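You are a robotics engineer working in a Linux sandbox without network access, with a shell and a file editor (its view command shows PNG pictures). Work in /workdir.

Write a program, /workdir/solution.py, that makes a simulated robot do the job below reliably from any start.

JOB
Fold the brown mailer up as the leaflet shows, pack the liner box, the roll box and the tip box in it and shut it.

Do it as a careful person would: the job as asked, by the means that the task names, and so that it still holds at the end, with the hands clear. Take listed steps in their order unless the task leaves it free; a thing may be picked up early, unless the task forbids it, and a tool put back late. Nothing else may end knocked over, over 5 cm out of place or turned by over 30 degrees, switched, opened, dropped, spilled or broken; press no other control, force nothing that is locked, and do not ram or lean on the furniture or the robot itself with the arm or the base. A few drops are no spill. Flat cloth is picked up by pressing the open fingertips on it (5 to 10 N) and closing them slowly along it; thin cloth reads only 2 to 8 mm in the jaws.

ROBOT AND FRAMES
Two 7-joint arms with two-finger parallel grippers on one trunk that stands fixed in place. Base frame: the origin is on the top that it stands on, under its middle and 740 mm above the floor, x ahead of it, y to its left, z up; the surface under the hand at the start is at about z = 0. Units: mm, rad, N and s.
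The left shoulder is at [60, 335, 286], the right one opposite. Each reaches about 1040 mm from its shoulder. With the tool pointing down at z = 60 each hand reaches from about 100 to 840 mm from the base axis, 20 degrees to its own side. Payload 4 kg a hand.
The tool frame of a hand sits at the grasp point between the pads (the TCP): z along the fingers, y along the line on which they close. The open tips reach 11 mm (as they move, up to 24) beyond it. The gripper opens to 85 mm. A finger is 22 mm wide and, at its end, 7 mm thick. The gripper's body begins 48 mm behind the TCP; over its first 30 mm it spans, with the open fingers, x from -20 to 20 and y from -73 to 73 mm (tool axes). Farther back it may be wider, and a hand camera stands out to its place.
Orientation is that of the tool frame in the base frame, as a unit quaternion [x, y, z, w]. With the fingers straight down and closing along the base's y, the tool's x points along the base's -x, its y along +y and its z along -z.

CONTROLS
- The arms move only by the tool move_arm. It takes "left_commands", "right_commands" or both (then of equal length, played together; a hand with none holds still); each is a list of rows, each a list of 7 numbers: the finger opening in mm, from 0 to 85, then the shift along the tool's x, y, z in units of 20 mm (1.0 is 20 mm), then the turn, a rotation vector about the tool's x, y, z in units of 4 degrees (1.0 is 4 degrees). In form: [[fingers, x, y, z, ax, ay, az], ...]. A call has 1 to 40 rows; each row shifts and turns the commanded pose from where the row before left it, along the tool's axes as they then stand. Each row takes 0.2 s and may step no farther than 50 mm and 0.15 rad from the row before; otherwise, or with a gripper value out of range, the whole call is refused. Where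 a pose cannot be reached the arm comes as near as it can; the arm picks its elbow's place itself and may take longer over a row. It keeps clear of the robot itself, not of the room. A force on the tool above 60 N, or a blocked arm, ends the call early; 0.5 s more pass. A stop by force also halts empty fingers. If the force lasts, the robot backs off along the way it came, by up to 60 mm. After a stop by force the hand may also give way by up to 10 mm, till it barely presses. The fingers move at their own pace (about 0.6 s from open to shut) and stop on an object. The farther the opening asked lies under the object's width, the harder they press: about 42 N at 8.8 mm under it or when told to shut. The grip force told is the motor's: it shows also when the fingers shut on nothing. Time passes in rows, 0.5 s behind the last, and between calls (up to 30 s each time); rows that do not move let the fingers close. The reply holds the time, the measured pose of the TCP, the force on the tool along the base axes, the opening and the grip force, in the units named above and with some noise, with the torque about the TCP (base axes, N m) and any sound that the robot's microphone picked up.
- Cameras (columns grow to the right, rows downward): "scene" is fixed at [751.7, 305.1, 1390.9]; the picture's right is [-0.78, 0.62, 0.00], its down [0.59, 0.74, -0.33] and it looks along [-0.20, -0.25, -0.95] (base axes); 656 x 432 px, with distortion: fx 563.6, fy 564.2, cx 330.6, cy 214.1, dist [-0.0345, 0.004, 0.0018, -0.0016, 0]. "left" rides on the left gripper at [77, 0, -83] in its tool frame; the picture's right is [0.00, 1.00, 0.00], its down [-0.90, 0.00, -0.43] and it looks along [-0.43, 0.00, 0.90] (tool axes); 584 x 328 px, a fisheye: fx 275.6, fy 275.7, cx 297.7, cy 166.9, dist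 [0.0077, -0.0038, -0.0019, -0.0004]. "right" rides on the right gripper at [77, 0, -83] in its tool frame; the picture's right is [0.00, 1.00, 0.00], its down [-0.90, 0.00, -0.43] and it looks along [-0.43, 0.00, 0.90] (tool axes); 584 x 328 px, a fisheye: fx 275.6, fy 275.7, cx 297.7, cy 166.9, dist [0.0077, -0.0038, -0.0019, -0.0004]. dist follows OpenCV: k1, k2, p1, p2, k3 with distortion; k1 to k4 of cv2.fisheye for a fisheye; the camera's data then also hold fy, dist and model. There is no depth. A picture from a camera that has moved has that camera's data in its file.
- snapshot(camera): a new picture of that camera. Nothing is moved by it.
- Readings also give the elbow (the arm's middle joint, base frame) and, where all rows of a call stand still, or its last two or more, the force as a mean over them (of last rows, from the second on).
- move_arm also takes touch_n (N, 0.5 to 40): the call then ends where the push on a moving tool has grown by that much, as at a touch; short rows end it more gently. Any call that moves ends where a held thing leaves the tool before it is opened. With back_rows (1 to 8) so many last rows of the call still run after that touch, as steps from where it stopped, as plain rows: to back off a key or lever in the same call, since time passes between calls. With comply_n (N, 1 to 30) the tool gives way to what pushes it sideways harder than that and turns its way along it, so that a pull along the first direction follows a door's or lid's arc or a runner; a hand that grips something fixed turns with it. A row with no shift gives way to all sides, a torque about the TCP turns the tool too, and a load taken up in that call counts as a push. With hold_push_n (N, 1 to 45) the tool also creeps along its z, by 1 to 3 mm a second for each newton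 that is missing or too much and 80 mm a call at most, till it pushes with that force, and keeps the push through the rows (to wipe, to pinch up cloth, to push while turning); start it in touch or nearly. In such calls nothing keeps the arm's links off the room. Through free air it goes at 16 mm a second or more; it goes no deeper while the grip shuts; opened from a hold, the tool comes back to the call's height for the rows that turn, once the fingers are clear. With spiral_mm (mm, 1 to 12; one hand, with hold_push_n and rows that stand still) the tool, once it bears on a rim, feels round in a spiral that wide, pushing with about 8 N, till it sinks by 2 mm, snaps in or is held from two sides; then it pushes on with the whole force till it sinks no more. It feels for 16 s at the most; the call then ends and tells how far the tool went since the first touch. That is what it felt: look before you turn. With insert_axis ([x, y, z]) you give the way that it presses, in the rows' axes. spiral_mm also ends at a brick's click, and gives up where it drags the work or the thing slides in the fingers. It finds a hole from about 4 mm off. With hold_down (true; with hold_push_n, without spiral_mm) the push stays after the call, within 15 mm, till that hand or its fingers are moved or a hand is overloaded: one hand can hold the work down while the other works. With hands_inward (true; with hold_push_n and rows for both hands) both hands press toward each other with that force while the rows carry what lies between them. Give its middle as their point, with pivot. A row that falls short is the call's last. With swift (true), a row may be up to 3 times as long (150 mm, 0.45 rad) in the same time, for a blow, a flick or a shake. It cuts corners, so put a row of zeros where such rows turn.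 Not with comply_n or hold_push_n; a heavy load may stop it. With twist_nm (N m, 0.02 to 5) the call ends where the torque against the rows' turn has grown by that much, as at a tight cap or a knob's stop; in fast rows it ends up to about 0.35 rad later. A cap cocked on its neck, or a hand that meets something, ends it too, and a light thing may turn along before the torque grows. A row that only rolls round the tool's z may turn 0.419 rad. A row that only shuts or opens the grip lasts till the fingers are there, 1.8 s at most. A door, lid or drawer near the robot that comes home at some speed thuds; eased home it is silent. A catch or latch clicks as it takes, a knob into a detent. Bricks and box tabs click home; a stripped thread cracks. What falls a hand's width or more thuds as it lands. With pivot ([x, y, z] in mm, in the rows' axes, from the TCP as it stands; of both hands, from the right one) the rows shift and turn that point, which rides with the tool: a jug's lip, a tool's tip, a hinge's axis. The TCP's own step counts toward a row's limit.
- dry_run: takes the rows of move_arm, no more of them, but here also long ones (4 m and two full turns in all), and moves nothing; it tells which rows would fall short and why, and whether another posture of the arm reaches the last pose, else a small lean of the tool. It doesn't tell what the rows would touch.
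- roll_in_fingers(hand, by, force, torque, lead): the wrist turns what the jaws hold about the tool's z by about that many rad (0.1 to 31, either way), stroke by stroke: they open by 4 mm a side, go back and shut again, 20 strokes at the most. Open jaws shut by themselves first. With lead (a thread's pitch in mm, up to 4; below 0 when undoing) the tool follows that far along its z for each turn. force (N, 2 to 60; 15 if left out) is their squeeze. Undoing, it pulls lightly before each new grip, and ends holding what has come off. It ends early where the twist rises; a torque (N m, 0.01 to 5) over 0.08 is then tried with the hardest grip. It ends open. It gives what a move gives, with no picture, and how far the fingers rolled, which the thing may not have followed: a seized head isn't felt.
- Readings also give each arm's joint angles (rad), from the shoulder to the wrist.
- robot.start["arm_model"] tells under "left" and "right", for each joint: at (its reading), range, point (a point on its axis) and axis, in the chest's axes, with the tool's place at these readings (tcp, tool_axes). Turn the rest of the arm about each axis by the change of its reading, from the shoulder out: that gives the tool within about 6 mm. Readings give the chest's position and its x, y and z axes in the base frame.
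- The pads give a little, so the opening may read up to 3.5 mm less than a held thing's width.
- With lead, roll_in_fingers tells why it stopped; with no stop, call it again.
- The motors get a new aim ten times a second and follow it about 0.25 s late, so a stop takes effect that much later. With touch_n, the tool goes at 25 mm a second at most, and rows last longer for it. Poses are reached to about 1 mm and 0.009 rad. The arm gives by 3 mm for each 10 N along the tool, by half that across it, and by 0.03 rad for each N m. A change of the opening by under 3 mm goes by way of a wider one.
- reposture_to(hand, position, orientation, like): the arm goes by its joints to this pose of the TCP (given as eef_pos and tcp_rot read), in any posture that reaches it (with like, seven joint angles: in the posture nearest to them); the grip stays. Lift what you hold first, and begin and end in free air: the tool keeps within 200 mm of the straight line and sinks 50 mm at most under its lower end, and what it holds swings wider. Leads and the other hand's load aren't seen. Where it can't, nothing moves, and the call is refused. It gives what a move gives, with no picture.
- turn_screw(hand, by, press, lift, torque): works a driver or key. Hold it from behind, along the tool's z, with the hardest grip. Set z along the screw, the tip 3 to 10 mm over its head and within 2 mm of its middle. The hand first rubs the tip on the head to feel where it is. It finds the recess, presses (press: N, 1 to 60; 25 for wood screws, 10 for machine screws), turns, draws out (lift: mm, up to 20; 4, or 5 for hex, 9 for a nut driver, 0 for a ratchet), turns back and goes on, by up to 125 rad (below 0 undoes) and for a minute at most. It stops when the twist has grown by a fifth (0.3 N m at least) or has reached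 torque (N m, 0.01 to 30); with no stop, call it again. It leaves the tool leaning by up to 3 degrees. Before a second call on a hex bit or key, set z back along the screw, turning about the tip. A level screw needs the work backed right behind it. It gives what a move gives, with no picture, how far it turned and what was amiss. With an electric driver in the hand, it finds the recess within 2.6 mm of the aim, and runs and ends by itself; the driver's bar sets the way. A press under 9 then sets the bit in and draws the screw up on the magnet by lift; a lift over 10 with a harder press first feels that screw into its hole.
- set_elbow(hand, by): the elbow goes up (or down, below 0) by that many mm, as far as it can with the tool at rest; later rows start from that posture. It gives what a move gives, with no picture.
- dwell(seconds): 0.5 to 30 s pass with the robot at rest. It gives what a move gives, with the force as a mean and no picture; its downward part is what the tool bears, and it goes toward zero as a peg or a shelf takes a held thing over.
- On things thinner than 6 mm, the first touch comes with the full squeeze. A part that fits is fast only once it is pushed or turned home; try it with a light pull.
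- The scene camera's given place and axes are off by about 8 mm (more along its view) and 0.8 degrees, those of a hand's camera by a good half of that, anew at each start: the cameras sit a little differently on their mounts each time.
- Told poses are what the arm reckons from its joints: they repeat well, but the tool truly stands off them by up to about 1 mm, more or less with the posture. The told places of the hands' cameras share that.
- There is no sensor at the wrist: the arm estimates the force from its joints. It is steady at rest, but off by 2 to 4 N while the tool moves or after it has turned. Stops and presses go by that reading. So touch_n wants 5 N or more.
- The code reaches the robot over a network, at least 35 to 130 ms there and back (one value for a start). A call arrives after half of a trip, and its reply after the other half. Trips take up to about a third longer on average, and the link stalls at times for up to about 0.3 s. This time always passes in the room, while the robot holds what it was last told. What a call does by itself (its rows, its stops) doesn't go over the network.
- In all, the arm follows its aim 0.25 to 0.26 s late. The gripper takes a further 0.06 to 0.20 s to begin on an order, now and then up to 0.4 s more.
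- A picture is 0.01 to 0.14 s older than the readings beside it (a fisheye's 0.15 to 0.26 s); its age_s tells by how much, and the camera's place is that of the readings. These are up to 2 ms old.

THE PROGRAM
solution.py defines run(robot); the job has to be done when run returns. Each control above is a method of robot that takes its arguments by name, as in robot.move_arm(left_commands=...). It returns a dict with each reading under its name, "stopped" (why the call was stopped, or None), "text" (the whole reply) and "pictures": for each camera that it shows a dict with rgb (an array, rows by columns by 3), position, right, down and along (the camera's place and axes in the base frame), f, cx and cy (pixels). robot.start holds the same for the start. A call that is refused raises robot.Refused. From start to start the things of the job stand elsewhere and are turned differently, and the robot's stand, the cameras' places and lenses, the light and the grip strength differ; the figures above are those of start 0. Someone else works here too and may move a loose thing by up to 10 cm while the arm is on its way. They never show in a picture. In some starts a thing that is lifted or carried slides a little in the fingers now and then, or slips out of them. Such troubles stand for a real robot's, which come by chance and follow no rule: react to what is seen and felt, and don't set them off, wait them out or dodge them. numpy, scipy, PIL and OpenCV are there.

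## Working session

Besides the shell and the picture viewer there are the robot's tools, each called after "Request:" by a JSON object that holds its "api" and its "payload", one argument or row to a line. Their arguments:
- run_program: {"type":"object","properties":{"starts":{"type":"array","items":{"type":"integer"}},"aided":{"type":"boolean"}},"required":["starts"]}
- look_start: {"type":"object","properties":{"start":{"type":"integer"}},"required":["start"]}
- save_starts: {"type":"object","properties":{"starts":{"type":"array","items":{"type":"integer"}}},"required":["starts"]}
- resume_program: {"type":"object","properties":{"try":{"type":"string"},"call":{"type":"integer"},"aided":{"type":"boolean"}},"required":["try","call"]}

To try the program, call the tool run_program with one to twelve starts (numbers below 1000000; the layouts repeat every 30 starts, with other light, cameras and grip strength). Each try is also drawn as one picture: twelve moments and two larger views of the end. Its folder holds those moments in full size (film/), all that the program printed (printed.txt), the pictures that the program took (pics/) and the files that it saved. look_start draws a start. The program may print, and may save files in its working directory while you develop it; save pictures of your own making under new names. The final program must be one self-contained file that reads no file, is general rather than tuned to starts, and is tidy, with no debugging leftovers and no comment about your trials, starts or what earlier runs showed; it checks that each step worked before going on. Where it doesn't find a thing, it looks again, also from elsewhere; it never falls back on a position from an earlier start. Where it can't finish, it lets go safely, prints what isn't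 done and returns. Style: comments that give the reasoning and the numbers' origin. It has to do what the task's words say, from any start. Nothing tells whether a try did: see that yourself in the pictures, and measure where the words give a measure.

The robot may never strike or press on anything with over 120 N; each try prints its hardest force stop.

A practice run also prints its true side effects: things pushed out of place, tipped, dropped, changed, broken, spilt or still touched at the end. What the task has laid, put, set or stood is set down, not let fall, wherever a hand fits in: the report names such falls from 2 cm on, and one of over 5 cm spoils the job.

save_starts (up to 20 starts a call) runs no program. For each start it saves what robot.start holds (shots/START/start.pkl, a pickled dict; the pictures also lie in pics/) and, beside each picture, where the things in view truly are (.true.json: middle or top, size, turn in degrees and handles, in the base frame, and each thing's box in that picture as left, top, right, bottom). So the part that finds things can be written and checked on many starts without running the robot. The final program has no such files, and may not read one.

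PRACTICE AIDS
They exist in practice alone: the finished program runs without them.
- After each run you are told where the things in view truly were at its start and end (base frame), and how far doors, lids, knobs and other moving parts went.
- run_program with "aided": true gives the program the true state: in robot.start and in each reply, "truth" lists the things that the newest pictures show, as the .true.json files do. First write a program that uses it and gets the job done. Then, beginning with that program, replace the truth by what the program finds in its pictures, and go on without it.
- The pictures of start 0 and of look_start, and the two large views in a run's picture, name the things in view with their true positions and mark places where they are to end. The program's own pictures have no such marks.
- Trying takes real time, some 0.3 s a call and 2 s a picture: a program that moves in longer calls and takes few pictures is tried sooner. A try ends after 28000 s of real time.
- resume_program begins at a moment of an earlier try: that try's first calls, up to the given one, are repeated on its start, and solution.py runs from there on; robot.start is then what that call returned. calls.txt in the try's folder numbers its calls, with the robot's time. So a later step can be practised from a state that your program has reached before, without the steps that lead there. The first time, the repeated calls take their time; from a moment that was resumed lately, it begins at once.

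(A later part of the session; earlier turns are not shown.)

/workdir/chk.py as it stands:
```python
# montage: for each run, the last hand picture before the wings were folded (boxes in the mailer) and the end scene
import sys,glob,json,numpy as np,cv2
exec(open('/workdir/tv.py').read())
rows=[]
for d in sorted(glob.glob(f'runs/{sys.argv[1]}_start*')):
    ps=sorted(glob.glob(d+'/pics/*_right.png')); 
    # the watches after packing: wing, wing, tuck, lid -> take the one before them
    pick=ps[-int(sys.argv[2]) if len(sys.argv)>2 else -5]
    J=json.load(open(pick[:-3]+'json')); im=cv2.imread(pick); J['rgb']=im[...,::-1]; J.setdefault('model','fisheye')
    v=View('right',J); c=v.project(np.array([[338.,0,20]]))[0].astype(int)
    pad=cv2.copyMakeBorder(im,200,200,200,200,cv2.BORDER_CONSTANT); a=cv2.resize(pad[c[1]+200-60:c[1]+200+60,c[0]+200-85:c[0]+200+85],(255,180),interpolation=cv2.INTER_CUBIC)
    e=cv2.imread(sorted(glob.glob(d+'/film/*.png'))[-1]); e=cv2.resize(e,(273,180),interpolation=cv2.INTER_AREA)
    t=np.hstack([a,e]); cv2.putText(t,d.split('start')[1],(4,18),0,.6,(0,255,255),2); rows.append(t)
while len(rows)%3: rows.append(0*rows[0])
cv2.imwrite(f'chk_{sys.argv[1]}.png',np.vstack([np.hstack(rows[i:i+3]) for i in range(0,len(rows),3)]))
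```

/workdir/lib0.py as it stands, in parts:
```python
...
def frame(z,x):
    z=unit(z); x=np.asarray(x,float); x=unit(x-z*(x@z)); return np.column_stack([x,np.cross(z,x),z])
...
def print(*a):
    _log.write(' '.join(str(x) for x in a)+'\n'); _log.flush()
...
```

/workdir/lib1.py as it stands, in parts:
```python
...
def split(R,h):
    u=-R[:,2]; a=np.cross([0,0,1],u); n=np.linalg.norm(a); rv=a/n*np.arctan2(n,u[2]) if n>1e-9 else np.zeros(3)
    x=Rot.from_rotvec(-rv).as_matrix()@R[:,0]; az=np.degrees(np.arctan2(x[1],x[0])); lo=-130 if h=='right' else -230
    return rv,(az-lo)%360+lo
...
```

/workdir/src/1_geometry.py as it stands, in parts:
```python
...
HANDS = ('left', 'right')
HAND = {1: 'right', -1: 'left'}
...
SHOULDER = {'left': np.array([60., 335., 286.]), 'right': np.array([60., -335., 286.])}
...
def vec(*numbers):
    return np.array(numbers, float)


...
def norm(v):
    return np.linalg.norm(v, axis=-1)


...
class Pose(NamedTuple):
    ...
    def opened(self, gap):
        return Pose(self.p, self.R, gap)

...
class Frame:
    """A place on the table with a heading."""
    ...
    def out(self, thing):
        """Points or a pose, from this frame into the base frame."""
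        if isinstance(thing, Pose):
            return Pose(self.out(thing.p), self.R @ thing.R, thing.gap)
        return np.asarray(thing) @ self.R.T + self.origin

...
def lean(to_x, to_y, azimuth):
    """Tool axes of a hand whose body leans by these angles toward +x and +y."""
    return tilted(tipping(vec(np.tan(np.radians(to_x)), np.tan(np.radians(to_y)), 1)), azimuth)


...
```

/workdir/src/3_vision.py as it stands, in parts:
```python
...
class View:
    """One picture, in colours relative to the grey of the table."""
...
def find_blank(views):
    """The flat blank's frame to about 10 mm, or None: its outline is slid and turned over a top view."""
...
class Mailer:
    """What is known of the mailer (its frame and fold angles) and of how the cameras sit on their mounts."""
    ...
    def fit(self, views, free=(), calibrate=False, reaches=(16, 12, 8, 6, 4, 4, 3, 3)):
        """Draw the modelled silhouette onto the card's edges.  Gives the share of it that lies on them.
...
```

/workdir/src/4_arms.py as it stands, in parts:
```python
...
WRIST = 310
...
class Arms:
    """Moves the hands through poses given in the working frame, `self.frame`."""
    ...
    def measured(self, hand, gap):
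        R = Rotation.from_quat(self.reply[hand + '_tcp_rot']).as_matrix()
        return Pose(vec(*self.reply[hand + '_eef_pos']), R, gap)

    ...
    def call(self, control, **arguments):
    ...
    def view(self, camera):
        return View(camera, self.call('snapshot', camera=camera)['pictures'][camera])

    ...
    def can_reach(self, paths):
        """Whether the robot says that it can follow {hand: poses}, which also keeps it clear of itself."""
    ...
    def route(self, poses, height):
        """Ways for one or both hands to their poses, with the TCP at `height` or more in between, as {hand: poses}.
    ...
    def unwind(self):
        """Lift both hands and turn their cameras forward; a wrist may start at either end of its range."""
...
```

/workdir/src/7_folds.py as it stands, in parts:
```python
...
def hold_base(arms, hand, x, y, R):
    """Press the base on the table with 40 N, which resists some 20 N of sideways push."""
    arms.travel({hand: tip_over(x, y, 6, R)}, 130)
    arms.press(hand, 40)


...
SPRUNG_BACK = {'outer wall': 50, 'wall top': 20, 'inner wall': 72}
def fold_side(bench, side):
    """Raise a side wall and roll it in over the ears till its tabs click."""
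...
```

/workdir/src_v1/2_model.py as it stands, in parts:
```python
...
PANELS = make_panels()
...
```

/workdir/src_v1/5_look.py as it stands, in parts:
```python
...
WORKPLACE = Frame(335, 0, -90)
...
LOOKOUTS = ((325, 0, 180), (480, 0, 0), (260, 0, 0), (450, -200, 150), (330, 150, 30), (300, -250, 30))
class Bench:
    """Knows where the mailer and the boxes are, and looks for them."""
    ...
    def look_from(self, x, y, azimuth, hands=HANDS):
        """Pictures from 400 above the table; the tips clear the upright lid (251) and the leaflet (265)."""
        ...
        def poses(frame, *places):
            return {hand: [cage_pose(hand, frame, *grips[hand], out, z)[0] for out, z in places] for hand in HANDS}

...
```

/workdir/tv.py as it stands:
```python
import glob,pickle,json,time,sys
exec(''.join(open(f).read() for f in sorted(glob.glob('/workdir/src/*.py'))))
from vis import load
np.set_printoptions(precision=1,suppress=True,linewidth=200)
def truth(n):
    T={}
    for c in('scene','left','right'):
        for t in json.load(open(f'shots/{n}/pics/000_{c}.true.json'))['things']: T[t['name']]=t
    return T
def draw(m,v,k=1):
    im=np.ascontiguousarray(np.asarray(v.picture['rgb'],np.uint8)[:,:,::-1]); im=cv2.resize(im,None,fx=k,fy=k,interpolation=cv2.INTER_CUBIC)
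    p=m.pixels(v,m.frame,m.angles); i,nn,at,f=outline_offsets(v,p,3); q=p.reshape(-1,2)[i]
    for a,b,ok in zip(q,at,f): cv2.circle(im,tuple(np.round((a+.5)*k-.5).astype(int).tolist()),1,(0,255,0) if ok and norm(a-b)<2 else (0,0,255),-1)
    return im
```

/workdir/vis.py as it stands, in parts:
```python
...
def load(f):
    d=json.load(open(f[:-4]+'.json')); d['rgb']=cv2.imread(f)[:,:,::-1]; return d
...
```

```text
truly, parts that move: brown mailer right inner wall turns from 90 (shut) to 0 (open) degrees: 0 at the start, 0 to 138.5 on the way, 87.1 at the end; brown mailer right wall top turns from 90 (shut) to 0 (open) degrees: 0 at the start, 0 to 93.9 on the way, 92.4 at the end; brown mailer left front ear turns from 90 (shut) to 0 (open) degrees: -0 at the start, -36.8 to 150.1 on the way, 89.5 at the end; brown mailer right outer wall turns from 90 (shut) to 0 (open) degrees: -0 at the start, -0.1 to 90.4 on the way, 89.6 at the end; brown mailer left outer wall turns from 90 (shut) to 0 (open) degrees: -0 at the start, -0.1 to 90.4 on the way, 89.6 at the end; brown mailer left wall top turns from 90 (shut) to 0 (open) degrees: 0 at the start, -0.1 to 93.7 on the way, 90.3 at the end; brown mailer right back ear turns from 90 (shut) to 0 (open) degrees: 0 at the start, -31 to 143.4 on the way, 89.5 at the end; brown mailer front wall turns from 90 (shut) to 0 (open) degrees: 0 at the start, 0 to 149.2 on the way, 89.1 at the end
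Turning the blank: missed the roll box
The mailer is folded, packed and shut.

start 139: the program ran to its end; ended at 1281 s after 414 calls; force stops 0; side effects: none; picture: runs/062_start139/film.png
truly, at the start (base frame, mm): brown mailer middle [257.0, -190.0, 2.0], turned 72.0 degrees; liner box middle [440.0, 20.0, 8.0], turned -120.0 degrees; brown mailer inside top [253.0, -189.0, 3.0], turned 72.0 degrees; roll box middle [372.0, 153.0, 8.0], turned -29.0 degrees; tip box middle [280.0, -626.0, 8.0], turned -42.0 degrees; brown mailer right front ear middle [382.0, -102.0, 2.0], turned to -0.0 degrees (shut 90.0, open 0.0); brown mailer right wall top middle [309.0, -25.0, 2.0], turned to 0.0 degrees (shut 90.0, open 0.0); brown mailer right outer wall middle [298.0, -62.0, 2.0], turned to -0.0 degrees (shut 90.0, open 0.0); brown mailer right inner wall middle [321.0, 11.0, 2.0], turned to 0.0 degrees (shut 90.0, open 0.0); brown mailer front wall middle [347.0, -218.0, 2.0], turned to 0.0 degrees (shut 90.0, open 0.0); brown mailer right back ear middle [205.0, -46.0, 2.0], turned to 0.0 degrees (shut 90.0, open 0.0); brown mailer left front ear middle [309.0, -334.0, 2.0], turned to -0.0 degrees (shut 90.0, open 0.0); brown mailer back wall middle [167.0, -161.0, 2.0], turned to -0.0 degrees (shut 90.0, open 0.0); brown mailer left inner wall middle [193.0, -391.0, 2.0], turned to 0.0 degrees (shut 90.0, open 0.0); brown mailer left wall top middle [204.0, -354.0, 2.0], turned to 0.0 degrees (shut 90.0, open 0.0); brown mailer left outer wall middle [216.0, -317.0, 2.0], turned to -0.0 degrees (shut 90.0, open 0.0)
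truly, at the end (base frame, mm): brown mailer middle [343.0, -18.0, 2.0], turned -91.0 degrees; brown mailer right wall top middle [342.0, -113.0, 73.0], turned to 90.7 degrees (shut 90.0, open 0.0); brown mailer left wall top middle [344.0, 77.0, 73.0], turned to 89.3 degrees (shut 90.0, open 0.0); brown mailer right lid wing middle [343.0, -103.0, 45.0], turned to 93.5 degrees (shut 90.0, open 0.0); brown mailer lid middle [343.0, -18.0, 71.0], turned to 90.3 degrees (shut 90.0, open 0.0); brown mailer right outer wall middle [342.0, -116.0, 37.0], turned to 89.6 degrees (shut 90.0, open 0.0); brown mailer right inner wall middle [342.0, -109.0, 37.0], turned to 88.7 degrees (shut 90.0, open 0.0); brown mailer left lid wing middle [345.0, 67.0, 45.0], turned to 94.4 degrees (shut 90.0, open 0.0); brown mailer left outer wall middle [344.0, 81.0, 37.0], turned to 89.6 degrees (shut 90.0, open 0.0); brown mailer left inner wall middle [344.0, 74.0, 38.0], turned to 90.1 degrees (shut 90.0, open 0.0); brown mailer tuck flap middle [287.0, -17.0, 38.0], turned to 89.3 degrees (shut 90.0, open 0.0); brown mailer front wall middle [283.0, -17.0, 37.0], turned to 88.7 degrees (shut 90.0, open 0.0); brown mailer back wall middle [402.0, -18.0, 37.0], turned to 91.1 degrees (shut 90.0, open 0.0)
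truly, parts that move: brown mailer right front ear turns from 90 (shut) to 0 (open) degrees: -0 at the start, -36.3 to 148.7 on the way, 89.5 at the end; brown mailer right wall top turns from 90 (shut) to 0 (open) degrees: 0 at the start, 0 to 93 on the way, 90.7 at the end; brown mailer right outer wall turns from 90 (shut) to 0 (open) degrees: -0 at the start, -0.2 to 90.4 on the way, 89.6 at the end; brown mailer right inner wall turns from 90 (shut) to 0 (open) degrees: 0 at the start, 0 to 136.3 on the way, 88.7 at the end; brown mailer front wall turns from 90 (shut) to 0 (open) degrees: 0 at the start, 0 to 149.1 on the way, 88.7 at the end; brown mailer right back ear turns from 90 (shut) to 0 (open) degrees: 0 at the start, -30.4 to 142.8 on the way, 89.5 at the end; brown mailer left front ear turns from 90 (shut) to 0 (open) degrees: -0 at the start, -36.3 to 150.5 on the way, 89.5 at the end; brown mailer back wall turns from 90 (shut) to 0 (open) degrees: -0 at the start, -0 to 147.8 on the way, 91.1 at the end
Turning the blank: the box slipped out of the fingers
The right side wall: the side wall did not click
The mailer is folded, packed and shut.

start 129: the program ran to its end; ended at 1216 s after 386 calls; force stops 0; side effects: none; picture: runs/062_start129/film.png
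truly, at the start (base frame, mm): brown mailer middle [493.0, -22.0, 2.0], turned 90.0 degrees; liner box middle [203.0, 329.0, 8.0], turned 93.0 degrees; brown mailer inside top [489.0, -22.0, 3.0], turned 90.0 degrees; roll box middle [274.0, 229.0, 8.0], turned -147.0 degrees; tip box middle [685.0, -145.0, 8.0], turned -156.0 degrees; brown mailer left back ear middle [399.0, -143.0, 2.0], turned to 0.0 degrees (shut 90.0, open 0.0); brown mailer left outer wall middle [493.0, -156.0, 2.0], turned to -0.0 degrees (shut 90.0, open 0.0); brown mailer left wall top middle [493.0, -195.0, 2.0], turned to 0.0 degrees (shut 90.0, open 0.0); brown mailer back wall middle [398.0, -22.0, 2.0], turned to -0.0 degrees (shut 90.0, open 0.0); brown mailer left inner wall middle [493.0, -233.0, 2.0], turned to 0.0 degrees (shut 90.0, open 0.0); brown mailer left lid wing middle [305.0, -135.0, 2.0], turned to 0.0 degrees (shut 90.0, open 0.0); brown mailer left front ear middle [586.0, -143.0, 2.0], turned to -0.0 degrees (shut 90.0, open 0.0); brown mailer right inner wall middle [492.0, 189.0, 2.0], turned to 0.0 degrees (shut 90.0, open 0.0); brown mailer lid middle [305.0, -22.0, 2.0], turned to -0.0 degrees (shut 90.0, open 0.0); brown mailer front wall middle [587.0, -22.0, 2.0], turned to 0.0 degrees (shut 90.0, open 0.0); brown mailer right wall top middle [493.0, 151.0, 2.0], turned to -0.0 degrees (shut 90.0, open 0.0)
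truly, at the end (base frame, mm): brown mailer left wall top middle [343.0, 104.0, 73.0], turned to 89.4 degrees (shut 90.0, open 0.0); brown mailer right wall top middle [330.0, -86.0, 72.0], turned to 91.9 degrees (shut 90.0, open 0.0); brown mailer left lid wing middle [344.0, 94.0, 44.0], turned to 93.7 degrees (shut 90.0, open 0.0); brown mailer lid middle [337.0, 9.0, 71.0], turned to 90.5 degrees (shut 90.0, open 0.0); brown mailer right lid wing middle [332.0, -77.0, 44.0], turned to 92.2 degrees (shut 90.0, open 0.0); brown mailer left outer wall middle [344.0, 108.0, 37.0], turned to 89.6 degrees (shut 90.0, open 0.0); brown mailer left inner wall middle [343.0, 100.0, 38.0], turned to 90.1 degrees (shut 90.0, open 0.0); brown mailer right outer wall middle [330.0, -89.0, 37.0], turned to 89.6 degrees (shut 90.0, open 0.0); brown mailer right inner wall middle [330.0, -82.0, 37.0], turned to 87.6 degrees (shut 90.0, open 0.0); brown mailer tuck flap middle [280.0, 13.0, 37.0], turned to 89.1 degrees (shut 90.0, open 0.0); brown mailer front wall middle [277.0, 13.0, 37.0], turned to 88.9 degrees (shut 90.0, open 0.0); brown mailer back wall middle [395.0, 5.0, 37.0], turned to 91.1 degrees (shut 90.0, open 0.0); leaflet middle [437.0, -507.0, 133.0], turned 151.0 degrees
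truly, parts that move: brown mailer left back ear turns from 90 (shut) to 0 (open) degrees: 0 at the start, -31.1 to 143.7 on the way, 89.5 at the end; brown mailer left outer wall turns from 90 (shut) to 0 (open) degrees: -0 at the start, -0.1 to 90.4 on the way, 89.6 at the end; brown mailer left wall top turns from 90 (shut) to 0 (open) degrees: 0 at the start, -0.1 to 92.5 on the way, 89.4 at the end; brown mailer back wall turns from 90 (shut) to 0 (open) degrees: -0 at the start, -0 to 147.9 on the way, 91.1 at the end; brown mailer left inner wall turns from 90 (shut) to 0 (open) degrees: 0 at the start, 0 to 136.3 on the way, 90.1 at the end; brown mailer left lid wing turns from 90 (shut) to 0 (open) degrees: 0 at the start, 0 to 157.3 on the way, 93.7 at the end; brown mailer left front ear turns from 90 (shut) to 0 (open) degrees: -0 at the start, -39.2 to 151 on the way, 89.5 at the end; brown mailer right inner wall turns from 90 (shut) to 0 (open) degrees: 0 at the start, 0 to 136 on the way, 87.6 at the end
The left side wall: a pose was out of reach
The mailer is folded, packed and shut.

start 121: the program ran to its end; ended at 1402 s after 427 calls; force stops 1, the hardest at 60 N; side effects: none; picture: runs/062_start121/film.png
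truly, at the start (base frame, mm): brown mailer middle [485.0, -69.0, 2.0], turned 108.0 degrees; liner box middle [282.0, 117.0, 8.0], turned -31.0 degrees; brown mailer inside top [481.0, -70.0, 3.0], turned 108.0 degrees; roll box middle [190.0, 224.0, 8.0], turned -11.0 degrees; tip box middle [753.0, -335.0, 8.0], turned -122.0 degrees; brown mailer right inner wall middle [420.0, 132.0, 2.0], turned to 0.0 degrees (shut 90.0, open 0.0); brown mailer right wall top middle [432.0, 96.0, 2.0], turned to 0.0 degrees (shut 90.0, open 0.0); brown mailer right outer wall middle [444.0, 59.0, 2.0], turned to -0.0 degrees (shut 90.0, open 0.0); brown mailer left back ear middle [434.0, -213.0, 2.0], turned to 0.0 degrees (shut 90.0, open 0.0); brown mailer left inner wall middle [550.0, -269.0, 2.0], turned to 0.0 degrees (shut 90.0, open 0.0); brown mailer left wall top middle [538.0, -233.0, 2.0], turned to 0.0 degrees (shut 90.0, open 0.0); brown mailer right front ear middle [536.0, 76.0, 2.0], turned to -0.0 degrees (shut 90.0, open 0.0); brown mailer left outer wall middle [526.0, -196.0, 2.0], turned to -0.0 degrees (shut 90.0, open 0.0); brown mailer right back ear middle [359.0, 18.0, 2.0], turned to 0.0 degrees (shut 90.0, open 0.0); brown mailer left lid wing middle [342.0, -234.0, 2.0], turned to 0.0 degrees (shut 90.0, open 0.0); leaflet middle [551.0, -519.0, 133.0], turned 154.0 degrees
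truly, at the end (base frame, mm): brown mailer left wall top middle [331.0, 97.0, 73.0], turned to 89.8 degrees (shut 90.0, open 0.0); brown mailer right wall top middle [343.0, -93.0, 72.0], turned to 92.1 degrees (shut 90.0, open 0.0); brown mailer left lid wing middle [333.0, 87.0, 44.0], turned to 94.6 degrees (shut 90.0, open 0.0); brown mailer right lid wing middle [343.0, -83.0, 44.0], turned to 93.6 degrees (shut 90.0, open 0.0); brown mailer left outer wall middle [331.0, 100.0, 37.0], turned to 89.6 degrees (shut 90.0, open 0.0); brown mailer lid middle [337.0, 2.0, 71.0], turned to 90.6 degrees (shut 90.0, open 0.0); brown mailer left inner wall middle [332.0, 93.0, 38.0], turned to 89.6 degrees (shut 90.0, open 0.0); brown mailer right outer wall middle [343.0, -96.0, 37.0], turned to 89.6 degrees (shut 90.0, open 0.0); brown mailer right inner wall middle [343.0, -89.0, 37.0], turned to 87.3 degrees (shut 90.0, open 0.0); brown mailer tuck flap middle [281.0, -1.0, 37.0], turned to 89.1 degrees (shut 90.0, open 0.0); brown mailer front wall middle [278.0, -2.0, 37.0], turned to 89.1 degrees (shut 90.0, open 0.0); brown mailer back wall middle [395.0, 6.0, 37.0], turned to 91.1 degrees (shut 90.0, open 0.0)
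truly, parts that move: brown mailer right inner wall turns from 90 (shut) to 0 (open) degrees: 0 at the start, 0 to 135.4 on the way, 87.3 at the end; brown mailer right wall top turns from 90 (shut) to 0 (open) degrees: 0 at the start, 0 to 93.8 on the way, 92.1 at the end; brown mailer right outer wall turns from 90 (shut) to 0 (open) degrees: -0 at the start, -0.1 to 90.4 on the way, 89.6 at the end; brown mailer left back ear turns from 90 (shut) to 0 (open) degrees: 0 at the start, -34.8 to 144.3 on the way, 89.5 at the end; brown mailer left inner wall turns from 90 (shut) to 0 (open) degrees: 0 at the start, -0.1 to 134.3 on the way, 89.6 at the end; brown mailer left wall top turns from 90 (shut) to 0 (open) degrees: 0 at the start, -0.1 to 93.5 on the way, 89.8 at the end; brown mailer right front ear turns from 90 (shut) to 0 (open) degrees: -0 at the start, -36.3 to 148 on the way, 89.5 at the end; brown mailer left outer wall turns from 90 (shut) to 0 (open) degrees: -0 at the start, -0.1 to 90.4 on the way, 89.6 at the end
Back wall: stopped in row 6 (left hand): the force on the tool passed its limit at 60 N (the readings are from after the stop); the commanded pose is now the measured one
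The mailer is folded, packed and shut.
```

```bash
cd /workdir && python chk.py 062 && for s in 143 122 127 146 137; do echo "== $s"; python - $s <<'E'
import sys,re
L=[l.split() for l in open(f'/workdir/runs/062_start{sys.argv[1]}/calls.txt') if re.match(r'\d+ ',l)]
t=0;o=[]
for l in L:
    c={'move_arm':'m','snapshot':'S','reposture_to':'R','dwell':'D','dry_run':'y','set_elbow':'E'}.get(l[3],'?'); o.append((int(l[0]),c,float(l[1])-t)); t=float(l[1])
# from the sixth dwell (last ear) on
d=[i for i,x in enumerate(o) if x[1]=='D'][5]
print(o[d][0],' '.join(c if c!='m' else f'{dt:.1f}' for n,c,dt in o[d+14:d+100]))
E
done
```

```text
== 143
165 R R S S 4.2 2.3 4.8 1.6 5.4 3.1 3.8 2.0 2.4 0.8 2.3 3.1 R R S S 3.8 2.3 7.1 4.7 2.5 2.8 2.9 1.7 1.0 1.9 1.6 0.9 2.0 1.7 2.4 R R S S 3.9 2.2 3.8 3.3 2.2 4.3 2.2 2.3 1.8 2.5 2.3 1.0 2.4 2.4 R R S S 3.6 1.9 2.2 4.3 4.6 2.5 2.9 2.6 4.4 2.3 1.6 2.1 1.6 1.7 2.2 2.5 R R S S R 3.9 3.2 R y 5.5 S 1.3 1.5
== 122
158 R R S S 4.0 2.1 5.0 1.4 5.3 3.0 3.6 2.3 2.4 0.8 2.2 3.3 R R S S 3.8 2.1 7.0 4.6 2.3 2.7 2.4 1.2 1.4 1.7 1.5 0.8 1.9 1.6 2.3 R R S S 4.0 2.1 3.6 3.1 2.2 5.1 2.2 1.5 2.1 0.7 2.4 2.5 R R S S 3.5 1.7 2.2 4.0 4.6 2.3 2.7 1.9 1.4 3.2 2.2 1.3 2.0 1.3 1.7 2.2 2.3 R R S S R 3.9 3.1 R y 5.9 S 1.4 1.3 1.7
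== 127
170 R R S S 4.1 2.2 4.7 1.3 5.3 3.0 3.7 2.1 2.2 0.8 2.3 2.9 R R S S 3.9 2.1 7.0 4.6 2.3 2.6 2.3 1.2 1.4 2.5 1.6 0.7 2.1 1.7 2.4 R R S S 4.0 2.1 3.6 3.2 2.1 4.4 2.1 1.6 1.9 0.8 2.5 2.5 R R S S 3.5 1.7 2.2 4.1 4.6 2.3 2.6 2.0 1.0 3.6 2.1 1.5 2.1 1.6 1.5 2.2 2.3 R R S S R 4.0 3.1 R y 5.2 S 1.4 1.4 1.7
== 146
162 R R S S 4.1 2.1 4.9 1.4 5.4 3.0 3.7 2.1 2.7 1.0 2.2 3.1 R R S S 4.0 2.2 6.9 4.7 2.4 2.7 2.3 1.3 1.9 1.8 1.6 1.1 2.0 1.5 3.2 R R S S 4.1 2.2 3.7 3.2 2.2 3.5 2.2 1.4 2.1 0.8 2.3 2.6 R R S S 3.5 1.8 2.2 4.2 4.6 2.4 2.7 2.1 1.4 3.1 2.2 1.6 2.1 1.4 1.6 2.2 2.4 R R S S R 3.8 3.1 R y 6.2 S 1.2 1.4 1.8
== 137
158 R R S S 4.1 2.1 4.9 1.3 5.4 2.9 3.7 2.3 2.3 0.7 2.3 3.0 R R S S 3.7 2.2 4.1 4.6 2.3 2.7 1.9 1.2 2.8 2.2 1.5 2.0 0.7 2.4 2.3 R R S S 3.7 1.8 2.1 4.3 4.6 2.3 2.7 1.9 1.3 3.2 2.2 1.5 2.1 1.5 1.6 1.8 2.5 R R S S R 3.8 3.1 R y 6.1 S 1.2 1.3 1.8 1.3 8.6 0.8 1.3 3.6 1.7 1.4 1.9 1.7 2.5 R S R y 6.7 S
```

View /workdir/chk_062.png

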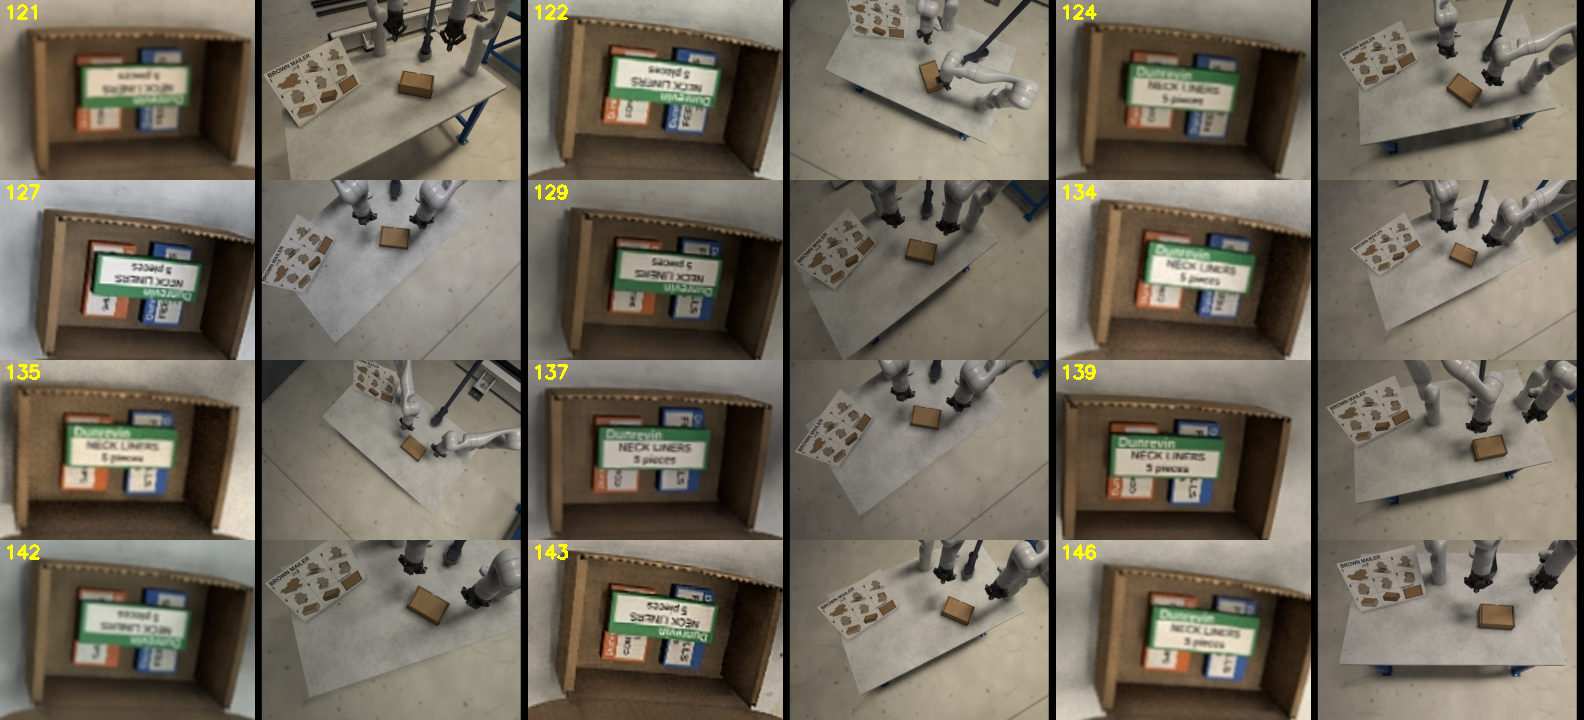

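```bash
cd /workdir && cat > stubk.py <<'E'
class Rec:
    def __init__(s,arms,hand): s.a=arms; s.poses=[]; s.clicks=0; s.hand=hand
    def travel(s,p,h): s.poses+=s.a.route(p,h)[s.hand]
    def go(s,hand,*p,**k): s.poses+=p
    def push(s,*a): s.clicks+=2; return 44
    def let_go(s,*a): pass
    def withdraw(s,*a): pass
def path(b,side,frame,sprung=False):
    class Bn: pass
    f=Bn(); f.mailer=Mailer(); f.arms=Rec(b.arms,HAND[side]); b.arms.frame=frame
    if sprung: f.mailer.angles['inner wall',side]=72
    fold_side(f,side); out=[]
    for p in f.arms.poses:
        if not out or norm(p.p-out[-1].p)>9 or p is f.arms.poses[-1]: out.append(p)
    return out
def info(b,h):
    r=b.arms.reply; q=vec(*r[h+'_joint angles']); P=b.arms.measured(h,0); w=P.p-WRIST*P.R[:,2]-SHOULDER[h]; e=vec(*r[h+'_elbow'])-SHOULDER[h]; w/=norm(w); e0=e.copy(); e-=w*(e@w); up=vec(0,0,1)-w*w[2]; up/=norm(up)
    return f"{h} q{np.round(q,2).tolist()} sw{np.degrees(np.arctan2(e@np.cross(w,up)*(1 if h=='right' else -1),e@up)):.0f} e{e0}"
def table(b,label):
    for side in HAND:
      for sprung in (False,True):
        o=''
        for x in (328,336,344):
            for y,yaw in((-18,-90),(-10,-88),(0,-90),(0,-93),(8,-93),(14,-93),(14,-89)):
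                p=path(b,side,Frame(x,y,yaw),sprung)
                o+='.' if b.arms.can_reach({HAND[side]:p}) else 'X'
            o+=' '
        log(label,HAND[side],'sprung' if sprung else 'flat  ',o,len(p))
def run(robot):
    global log
    b=Bench(robot); _B[0]=b; b.mailer.frame=WORKPLACE; b.arms.view=lambda c:None
    Arms.can_reach=_can
    b.arms.unwind(); b.look_from(*LOOKOUTS[0])
    for h in HANDS: log(info(b,h))
    table(b,'A')
    for by in (-20,-20,-30):
        for h in HANDS: b.arms.call('set_elbow',hand=h,by=by); log(info(b,h))
        table(b,f'elbow{by}')
E
./mk stubk.py
```

```text
(no output)
```

Request:
{"api": "run_program", "payload": {
  "starts": [4],
  "aided": true
}}

```text
start 4: the program ran to its end; ended at 56 s after 347 calls; force stops 0; side effects: none; picture: runs/063_start4/film.png
truly, at the start (base frame, mm): brown mailer middle [393.0, -9.0, 2.0], turned 168.0 degrees; liner box middle [49.0, 141.0, 8.0], turned 178.0 degrees; brown mailer inside top [392.0, -13.0, 3.0], turned 168.0 degrees; roll box middle [219.0, 239.0, 8.0], turned 96.0 degrees; tip box middle [663.0, -253.0, 8.0], turned 125.0 degrees; brown mailer left lid wing middle [464.0, -216.0, 2.0], turned to 0.0 degrees (shut 90.0, open 0.0); brown mailer lid middle [353.0, -192.0, 2.0], turned to -0.0 degrees (shut 90.0, open 0.0); brown mailer left back ear middle [492.0, -126.0, 2.0], turned to 0.0 degrees (shut 90.0, open 0.0); brown mailer back wall middle [373.0, -102.0, 2.0], turned to -0.0 degrees (shut 90.0, open 0.0); brown mailer front wall middle [413.0, 83.0, 2.0], turned to 0.0 degrees (shut 90.0, open 0.0); brown mailer right front ear middle [294.0, 108.0, 2.0], turned to -0.0 degrees (shut 90.0, open 0.0); brown mailer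 tuck flap middle [334.0, -279.0, 2.0], turned to -0.0 degrees (shut 90.0, open 0.0); brown mailer left outer wall middle [524.0, -38.0, 2.0], turned to -0.0 degrees (shut 90.0, open 0.0); brown mailer right lid wing middle [242.0, -168.0, 2.0], turned to 0.0 degrees (shut 90.0, open 0.0); brown mailer left wall top middle [562.0, -46.0, 2.0], turned to 0.0 degrees (shut 90.0, open 0.0); brown mailer left front ear middle [531.0, 56.0, 2.0], turned to -0.0 degrees (shut 90.0, open 0.0)
truly, at the end (base frame, mm): brown mailer middle [393.0, -9.0, 2.0], turned 168.0 degrees; liner box middle [49.0, 141.0, 8.0], turned 178.0 degrees; brown mailer inside top [392.0, -13.0, 3.0], turned 168.0 degrees; roll box middle [219.0, 239.0, 8.0], turned 96.0 degrees; tip box middle [663.0, -253.0, 8.0], turned 125.0 degrees; brown mailer right front ear middle [294.0, 108.0, 2.0], turned to -0.0 degrees (shut 90.0, open 0.0); brown mailer lid middle [353.0, -192.0, 2.0], turned to -0.0 degrees (shut 90.0, open 0.0); brown mailer back wall middle [373.0, -102.0, 2.0], turned to -0.0 degrees (shut 90.0, open 0.0); brown mailer right lid wing middle [242.0, -168.0, 2.0], turned to 0.0 degrees (shut 90.0, open 0.0); brown mailer right back ear middle [255.0, -74.0, 2.0], turned to 0.0 degrees (shut 90.0, open 0.0); brown mailer front wall middle [413.0, 83.0, 2.0], turned to 0.0 degrees (shut 90.0, open 0.0); brown mailer right outer wall middle [262.0, 20.0, 2.0], turned to -0.0 degrees (shut 90.0, open 0.0); brown mailer tuck flap middle [334.0, -279.0, 2.0], turned to -0.0 degrees (shut 90.0, open 0.0); brown mailer right wall top middle [224.0, 28.0, 2.0], turned to 0.0 degrees (shut 90.0, open 0.0); brown mailer left lid wing middle [464.0, -216.0, 2.0], turned to 0.0 degrees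 (shut 90.0, open 0.0); brown mailer left back ear middle [492.0, -126.0, 2.0], turned to 0.0 degrees (shut 90.0, open 0.0)
truly, parts that move: brown mailer left lid wing turns from 90 (shut) to 0 (open) degrees: 0 at the start, 0 to 0 on the way, 0 at the end; brown mailer lid turns from 90 (shut) to 0 (open) degrees: -0 at the start, -0 to -0 on the way, -0 at the end; brown mailer left back ear turns from 90 (shut) to 0 (open) degrees: 0 at the start, 0 to 0 on the way, 0 at the end; brown mailer back wall turns from 90 (shut) to 0 (open) degrees: -0 at the start, -0 to -0 on the way, -0 at the end; brown mailer front wall turns from 90 (shut) to 0 (open) degrees: 0 at the start, 0 to 0 on the way, 0 at the end; brown mailer right front ear turns from 90 (shut) to 0 (open) degrees: -0 at the start, -0 to -0 on the way, -0 at the end; brown mailer tuck flap turns from 90 (shut) to 0 (open) degrees: -0 at the start, -0 to -0 on the way, -0 at the end; brown mailer left outer wall turns from 90 (shut) to 0 (open) degrees: -0 at the start, -0 to -0 on the way, -0 at the end
```

```bash
cd /workdir; cp final_v2.py solution.py; grep -v '^#' runs/063_start4/log.txt | cut -c1-170
```

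```text
left q[-0.47, 0.23, -1.3, 1.75, 0.23, 1.33, 2.25] sw17 e[ 77.  45. 411.]
right q[-0.46, 0.22, -1.29, 1.75, 0.22, 1.33, 2.26] sw17 e[ 73.9 -43.3 410.9]
A right flat   .X..... .X..... .X.....  26
A right sprung ....... ....... .......  13
A left flat   ....XXX .....XX .....XX  26
A left sprung ....... ....... .......  13
left q[-0.52, 0.36, -1.51, 1.75, 0.37, 1.38, 2.08] sw29 e[119.   77.1 394.9]
right q[-0.52, 0.36, -1.51, 1.75, 0.37, 1.38, 2.08] sw29 e[117.7 -76.  396. ]
elbow-20 right flat   ....... ....... .......  26
elbow-20 right sprung ....... ....... .......  13
elbow-20 left flat   ....... ....... .......  26
elbow-20 left sprung ....... ....... .......  13
left q[-0.51, 0.48, -1.64, 1.75, 0.48, 1.44, 1.94] sw39 e[158.1  98.  375.9]
right q[-0.51, 0.48, -1.64, 1.75, 0.48, 1.44, 1.93] sw39 e[159.1 -98.  376.1]
elbow-20 right flat   ....... ....... .......  26
elbow-20 right sprung ....... ....... .......  13
elbow-20 left flat   ....... ....... .......  26
elbow-20 left sprung ....... ....... .......  13
left q[-0.47, 0.6, -1.75, 1.76, 0.59, 1.52, 1.79] sw50 e[202.  112.8 350. ]
right q[-0.47, 0.61, -1.76, 1.75, 0.6, 1.53, 1.78] sw51 e[ 205.  -113.   347.8]
elbow-30 right flat   ....... ....... .......  26
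elbow-30 right sprung ....... ....... .......  13
elbow-30 left flat   ....... ....... .......  26
elbow-30 left sprung ....... ....... .......  13
```

```bash
cd /workdir && ls runs/062_start143/pics | head -20 | tr '\n' ' '; cat vis.py | head -20; cat > t17.py <<'E'
exec(open('tv.py').read())
import os
fs=sorted(glob.glob('runs/062_start143/pics/*.png')); print([os.path.basename(f) for f in fs][:60])
E
python t17.py
```

```text
000_left.json 000_left.png 000_right.json 000_right.png 000_scene.json 000_scene.png 009_left.json 009_left.png 010_right.json 010_right.png 017_left.json 017_left.png 018_right.json 018_right.png 024_left.json 024_left.png 025_right.json 025_right.png 026_scene.json 026_scene.png import numpy as np, cv2, json, glob
def load(f):
    d=json.load(open(f[:-4]+'.json')); d['rgb']=cv2.imread(f)[:,:,::-1]; return d
def project(c,P):
    P=np.asarray(P,float); A=np.array([c['right'],c['down'],c['along']]); q=(P-np.array(c['position']))@A.T
    k=c['dist']
    if c['model']=='fisheye':
        r=np.hypot(q[...,0],q[...,1])+1e-9; t=np.arctan2(r,q[...,2]); t2=t*t
        s=t*(1+t2*(k[0]+t2*(k[1]+t2*(k[2]+t2*k[3]))))/r
        x,y=q[...,0]*s,q[...,1]*s
    else:
        a,b=q[...,0]/q[...,2],q[...,1]/q[...,2]; r2=a*a+b*b; s=1+r2*(k[0]+r2*(k[1]+r2*k[4]))
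        x=a*s+2*k[2]*a*b+k[3]*(r2+2*a*a); y=b*s+k[2]*(r2+2*b*b)+2*k[3]*a*b
    return np.stack([c['cx']+c['f']*x,c['cy']+c['fy']*y],-1)
def ortho(c,o,X,Y,xr,yr,res):
    xs=np.arange(xr[0],xr[1],res); ys=np.arange(yr[1],yr[0],-res)
    P=o+xs[None,:,None]*X+ys[:,None,None]*Y
    uv=project(c,P).astype(np.float32)
    return cv2.remap(np.ascontiguousarray(c['rgb']),uv[...,0],uv[...,1],cv2.INTER_CUBIC)
def grid(im,xr,yr,res,st=10):
['000_left.png', '000_right.png', '000_scene.png', '009_left.png', '010_right.png', '017_left.png', '018_right.png', '024_left.png', '025_right.png', '026_scene.png', '034_left.png', '035_right.png', '043_left.png', '044_right.png', '054_left.png', '072_left.png', '073_right.png', '088_left.png', '089_right.png', '103_left.png', '104_right.png', '128_left.png', '129_right.png', '154_left.png', '155_right.png', '187_left.png', '188_right.png', '221_left.png', '222_right.png', '238_left.png', '239_right.png', '258_left.png', '259_right.png', '277_left.png', '278_right.png', '298_left.png', '299_right.png', '307_right.png', '319_right.png', '323_right.png', '328_left.png', '329_right.png', '335_left.png', '336_right.png', '341_left.png', '342_right.png', '343_scene.png', '348_left.png', '349_right.png', '354_left.png', '355_right.png', '361_right.png', '375_right.png', '380_right.png', '395_right.png', '403_left.png', '412_left.png', '417_left.png', '422_left.png', '423_right.png']
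```

```bash
cd /workdir && head -3 runs/062_start143/calls.txt; grep snapshot runs/062_start143/calls.txt | awk '{printf "%s ",$1}' | cut -c1-260; echo; sed -n 214,232p runs/062_start143/calls.txt | tr '\n' ';'; cat > t17.py <<'E'
exec(open('tv.py').read())
import os
fs=[f for f in sorted(glob.glob('runs/062_start143/pics/*.png')) if 0<int(os.path.basename(f)[:3])<50]
V=[View(os.path.basename(f)[4:-4],load(f)) for f in fs]; m=Mailer()
for n in (6,9,11):
    m.frame=find_blank(V[:n]); print(n,m.fit(V[:n],calibrate=True),m.frame.origin,m.frame.yaw,{k:v[:3] for k,v in m.mounts.items()})
    if n==9: pickle.dump(m.mounts,open('m143.pkl','wb'))
E
python t17.py
```

```text
1 5.6 s move_arm
2 6.5 s move_arm
3 9.5 s move_arm
6 7 12 13 18 19 20 25 26 31 32 39 53 54 66 67 78 79 99 100 121 122 151 152 181 182 197 198 216 217 234 235 254 255 262 273 277 282 283 288 289 294 295 296 301 302 307 308 313 327 331 346 353 362 366 371 372 377 378 383 384 390 404 409 410 427 428 445 446 463 4

214 715.4 s reposture_to;215 717.4 s reposture_to;216 717.5 s snapshot;217 717.7 s snapshot;218 721.6 s move_arm;219 723.8 s move_arm;220 727.6 s move_arm;221 730.9 s move_arm;222 733.1 s move_arm;223 737.4 s move_arm;224 739.6 s move_arm;225 741.9 s move_arm;226 743.7 s move_arm;227 746.2 s move_arm;228 748.5 s move_arm;229 749.5 s move_arm;230 751.9 s move_arm;231 754.3 s move_arm;232 758.0 s reposture_to;6 0.9941373534338358 [509.  -80.5   0. ] 119.66429252622841 {'left': array([  2.8,   4.1, -12.2]), 'right': array([ 2.3,  7.9, -6.1]), 'scene': array([0., 0., 0.])}
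9 0.9852378348824494 [508.7 -80.4   0. ] 119.62553022691628 {'left': array([  2.5,   4.8, -12.4]), 'right': array([ 1.3,  8.3, -5.9]), 'scene': array([-2.4,  2.2, -7.9])}
11 0.9872761545711592 [508.8 -80.5   0. ] 119.61267403261304 {'left': array([  2.8,   4.6, -12.2]), 'right': array([ 0.8,  8.7, -5.7]), 'scene': array([-2.4,  2.2, -7.9])}
```

```bash
cd /workdir && cat > stub143.py <<'E'
def fresh(bench):
    m=bench.mailer; _N[0]=217
    m.mounts=_pk.load(open('/workdir/m143.pkl','rb')); m.frame=Frame(338,8,-94.5)
    m.angles.update({'front':87,'back':86,'lid':3,('front ear',1):88,('back ear',1):83,('inner wall',1):30,('front ear',-1):88,('back ear',-1):85})
    m.angles.update({(n,-1):a for n,a in SPRUNG_BACK.items()})
    views=[bench.arms.view(h) for h in HANDS]
    m.fit(views,[n for n in PANELS if m.angles[n]]); bench.arms.frame=m.frame
    for h in HANDS: bench.arms.aim[h]=bench.arms.aim[h].opened(0)
def lw(bench):
    arms=bench.arms
    hold_base(arms, 'right', 29, -9, lean(13, -4, -60))
    fold_side(bench, -1)
    arms.let_go('right')
STEPS=(('fresh',fresh),('left',lw))
def run(robot): dev(robot)
E
./mk stub143.py
```

```text
(no output)
```

Request:
{"api": "resume_program", "payload": {
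  "try": "062_start143",
  "call": 217,
  "aided": true
}}

```text
start 143: the program ran to its end; ended at 751 s after 15 calls; force stops 0; side effects: none; picture: runs/064_start143/film.png
truly, at the start (base frame, mm): brown mailer middle [509.0, -80.0, 2.0], turned 120.0 degrees; liner box middle [172.0, 30.0, 8.0], turned 78.0 degrees; brown mailer inside top [505.0, -82.0, 3.0], turned 120.0 degrees; roll box middle [95.0, 165.0, 8.0], turned 154.0 degrees; tip box middle [754.0, -200.0, 8.0], turned -105.0 degrees; brown mailer right wall top middle [424.0, 71.0, 2.0], turned to 0.0 degrees (shut 90.0, open 0.0); brown mailer right inner wall middle [405.0, 104.0, 2.0], turned to 0.0 degrees (shut 90.0, open 0.0); brown mailer right outer wall middle [443.0, 37.0, 2.0], turned to -0.0 degrees (shut 90.0, open 0.0); brown mailer right front ear middle [530.0, 72.0, 2.0], turned to -0.0 degrees (shut 90.0, open 0.0); brown mailer left back ear middle [488.0, -231.0, 2.0], turned to 0.0 degrees (shut 90.0, open 0.0); brown mailer right back ear middle [368.0, -20.0, 2.0], turned to 0.0 degrees (shut 90.0, open 0.0); brown mailer left lid wing middle [402.0, -271.0, 2.0], turned to 0.0 degrees (shut 90.0, open 0.0); brown mailer left outer wall middle [575.0, -196.0, 2.0], turned to -0.0 degrees (shut 90.0, open 0.0); brown mailer left wall top middle [594.0, -230.0, 2.0], turned to 0.0 degrees (shut 90.0, open 0.0); brown mailer left inner wall middle [613.0, -263.0, 2.0], turned to 0.0 degrees (shut 90.0, open 0.0); brown mailer back wall middle [427.0, -126.0, 2.0], turned to -0.0 degrees (shut 90.0, open 0.0)
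truly, at the end (base frame, mm): brown mailer middle [337.0, 14.0, 2.0], turned -94.0 degrees; liner box middle [90.0, -125.0, 8.0], turned 105.0 degrees; brown mailer inside top [341.0, 14.0, 3.0], turned -94.0 degrees; roll box middle [95.0, 165.0, 8.0], turned 154.0 degrees; tip box middle [754.0, -200.0, 8.0], turned -105.0 degrees; brown mailer front wall middle [278.0, 19.0, 37.0], turned to 89.2 degrees (shut 90.0, open 0.0); brown mailer left wall top middle [345.0, 109.0, 73.0], turned to 82.2 degrees (shut 90.0, open 0.0); brown mailer right front ear middle [297.0, -79.0, 36.0], turned to 88.0 degrees (shut 90.0, open 0.0); brown mailer right back ear middle [365.0, -85.0, 37.0], turned to 84.8 degrees (shut 90.0, open 0.0); brown mailer back wall middle [399.0, 10.0, 37.0], turned to 86.0 degrees (shut 90.0, open 0.0); brown mailer left front ear middle [312.0, 112.0, 36.0], turned to 89.5 degrees (shut 90.0, open 0.0); brown mailer left inner wall middle [345.0, 106.0, 38.0], turned to 97.2 degrees (shut 90.0, open 0.0); brown mailer left outer wall middle [345.0, 113.0, 37.0], turned to 89.6 degrees (shut 90.0, open 0.0); brown mailer left lid wing middle [410.0, 123.0, 130.0], turned to -0.0 degrees (shut 90.0, open 0.0); brown mailer right outer wall middle [327.0, -119.0, 2.0], turned to 0.1 degrees (shut 90.0, open 0.0); brown mailer left back ear middle [380.0, 107.0, 37.0], turned to 89.5 degrees (shut 90.0, open 0.0)
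truly, parts that move: brown mailer right wall top turns from 90 (shut) to 0 (open) degrees: 0 at the start, 0 to 1.8 on the way, 0.1 at the end; brown mailer right inner wall turns from 90 (shut) to 0 (open) degrees: 0 at the start, 0 to 68.1 on the way, 31 at the end; brown mailer right outer wall turns from 90 (shut) to 0 (open) degrees: -0 at the start, -0.1 to 0.5 on the way, 0.1 at the end; brown mailer right front ear turns from 90 (shut) to 0 (open) degrees: -0 at the start, -37.3 to 148.9 on the way, 88 at the end; brown mailer left back ear turns from 90 (shut) to 0 (open) degrees: 0 at the start, -30.1 to 143.9 on the way, 89.5 at the end; brown mailer right back ear turns from 90 (shut) to 0 (open) degrees: 0 at the start, -30.1 to 143.4 on the way, 84.8 at the end; brown mailer left lid wing turns from 90 (shut) to 0 (open) degrees: 0 at the start, 0 to 0 on the way, -0 at the end; brown mailer left outer wall turns from 90 (shut) to 0 (open) degrees: -0 at the start, -0.1 to 90.4 on the way, 89.6 at the end
```

```bash
cd /workdir; cp final_v2.py solution.py; ./l1 064_start143 0 999 260
```

```text
=== 0 fresh after call 0 wall 1998
FIT 0.99 at [337.1 13.3] -94.4 true-est M[-1 -0 y0] FW 88/0 BW 86/0 lid 5/4 RFE 87/88 RBE 85/85 RIW 29/0 LFE 88/89 LBE 86/85 LOW 51/50 LWT 21/18 LIW 72/74
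=== 1 left after call 219 wall 2004
#220 R[28 -10 10] F[-7 -2 1] hold_base | M[-1 -0 y0] FW 89 BW 87 
#221 R[27 -11 4] F[-2 -4 38] hold_base | M[-1 -0 y0] 
#222 L[-191 -6 64] F[4 0 -1] g55 R[27 -11 4] F[0 -4 41] !l sw51 fold_side | M[-1 -0 y0] 
#223 L[-83 -6 75] F[1 0 -1] g55 R[27 -10 4] F[0 -4 40] fold_side | M[-1 -0 y0] LOW 85 LBE 89 
#224 L[-89 -5 36] F[1 0 -4] g22 R[27 -10 4] F[-1 -4 39] fold_side | M[-1 -0 y0] LIW 129 LWT 30 LOW 90 TEXT stopped in row 8 (left hand): the held thing left the tool
#225 L[-90 -5 35] F[0 0 3] g21 R[27 -10 4] F[-1 -4 40] fold_side | M[-1 -0 y0] 
#226 L[-95 14 28] F[-1 -12 29] g9 R[27 -10 4] F[0 -5 40] !l sw-16 fold_side | M[-1 1 y-1] LIW 121 LWT 59 
#227 L[-96 18 18] F[-3 -8 36] g10 R[27 -10 4] F[0 -5 39] !l sw-21 fold_side | M[-1 1 y-1] LIW 118 LWT 61 
#228 L[-96 19 11] F[-4 -10 43] g10 R[27 -10 4] F[0 -5 41] !l sw-22 fold_side | M[-1 1 y-1] LIW 105 LWT 76 
#229 L[-96 19 10] F[-2 -7 51] g10 R[27 -10 4] F[-2 -4 36] !l sw-22 fold_side | M[-1 1 y-1] LIW 98 LWT 83 TEXT heard: click, click
#230 L[-97 18 12] F[2 2 1] g30 !l sw-21 leave_wall | M[-1 1 y0] 
#231 L[-95 -23 107] F[1 0 -1] g30 leave_wall | M[-1 1 y0] 
#232 R[28 -9 8] F[-8 -2 1] lw | M[-1 -0 y0] 
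END call 232 wall 2138 {'LIW': 98, 'lid': 4, 'LWT': 83, 'LFE': 89, 'LBE': 89, 'RBE': 85, 'LOW': 90, 'RFE': 88, 'FW': 89, 'BW': 87}
```

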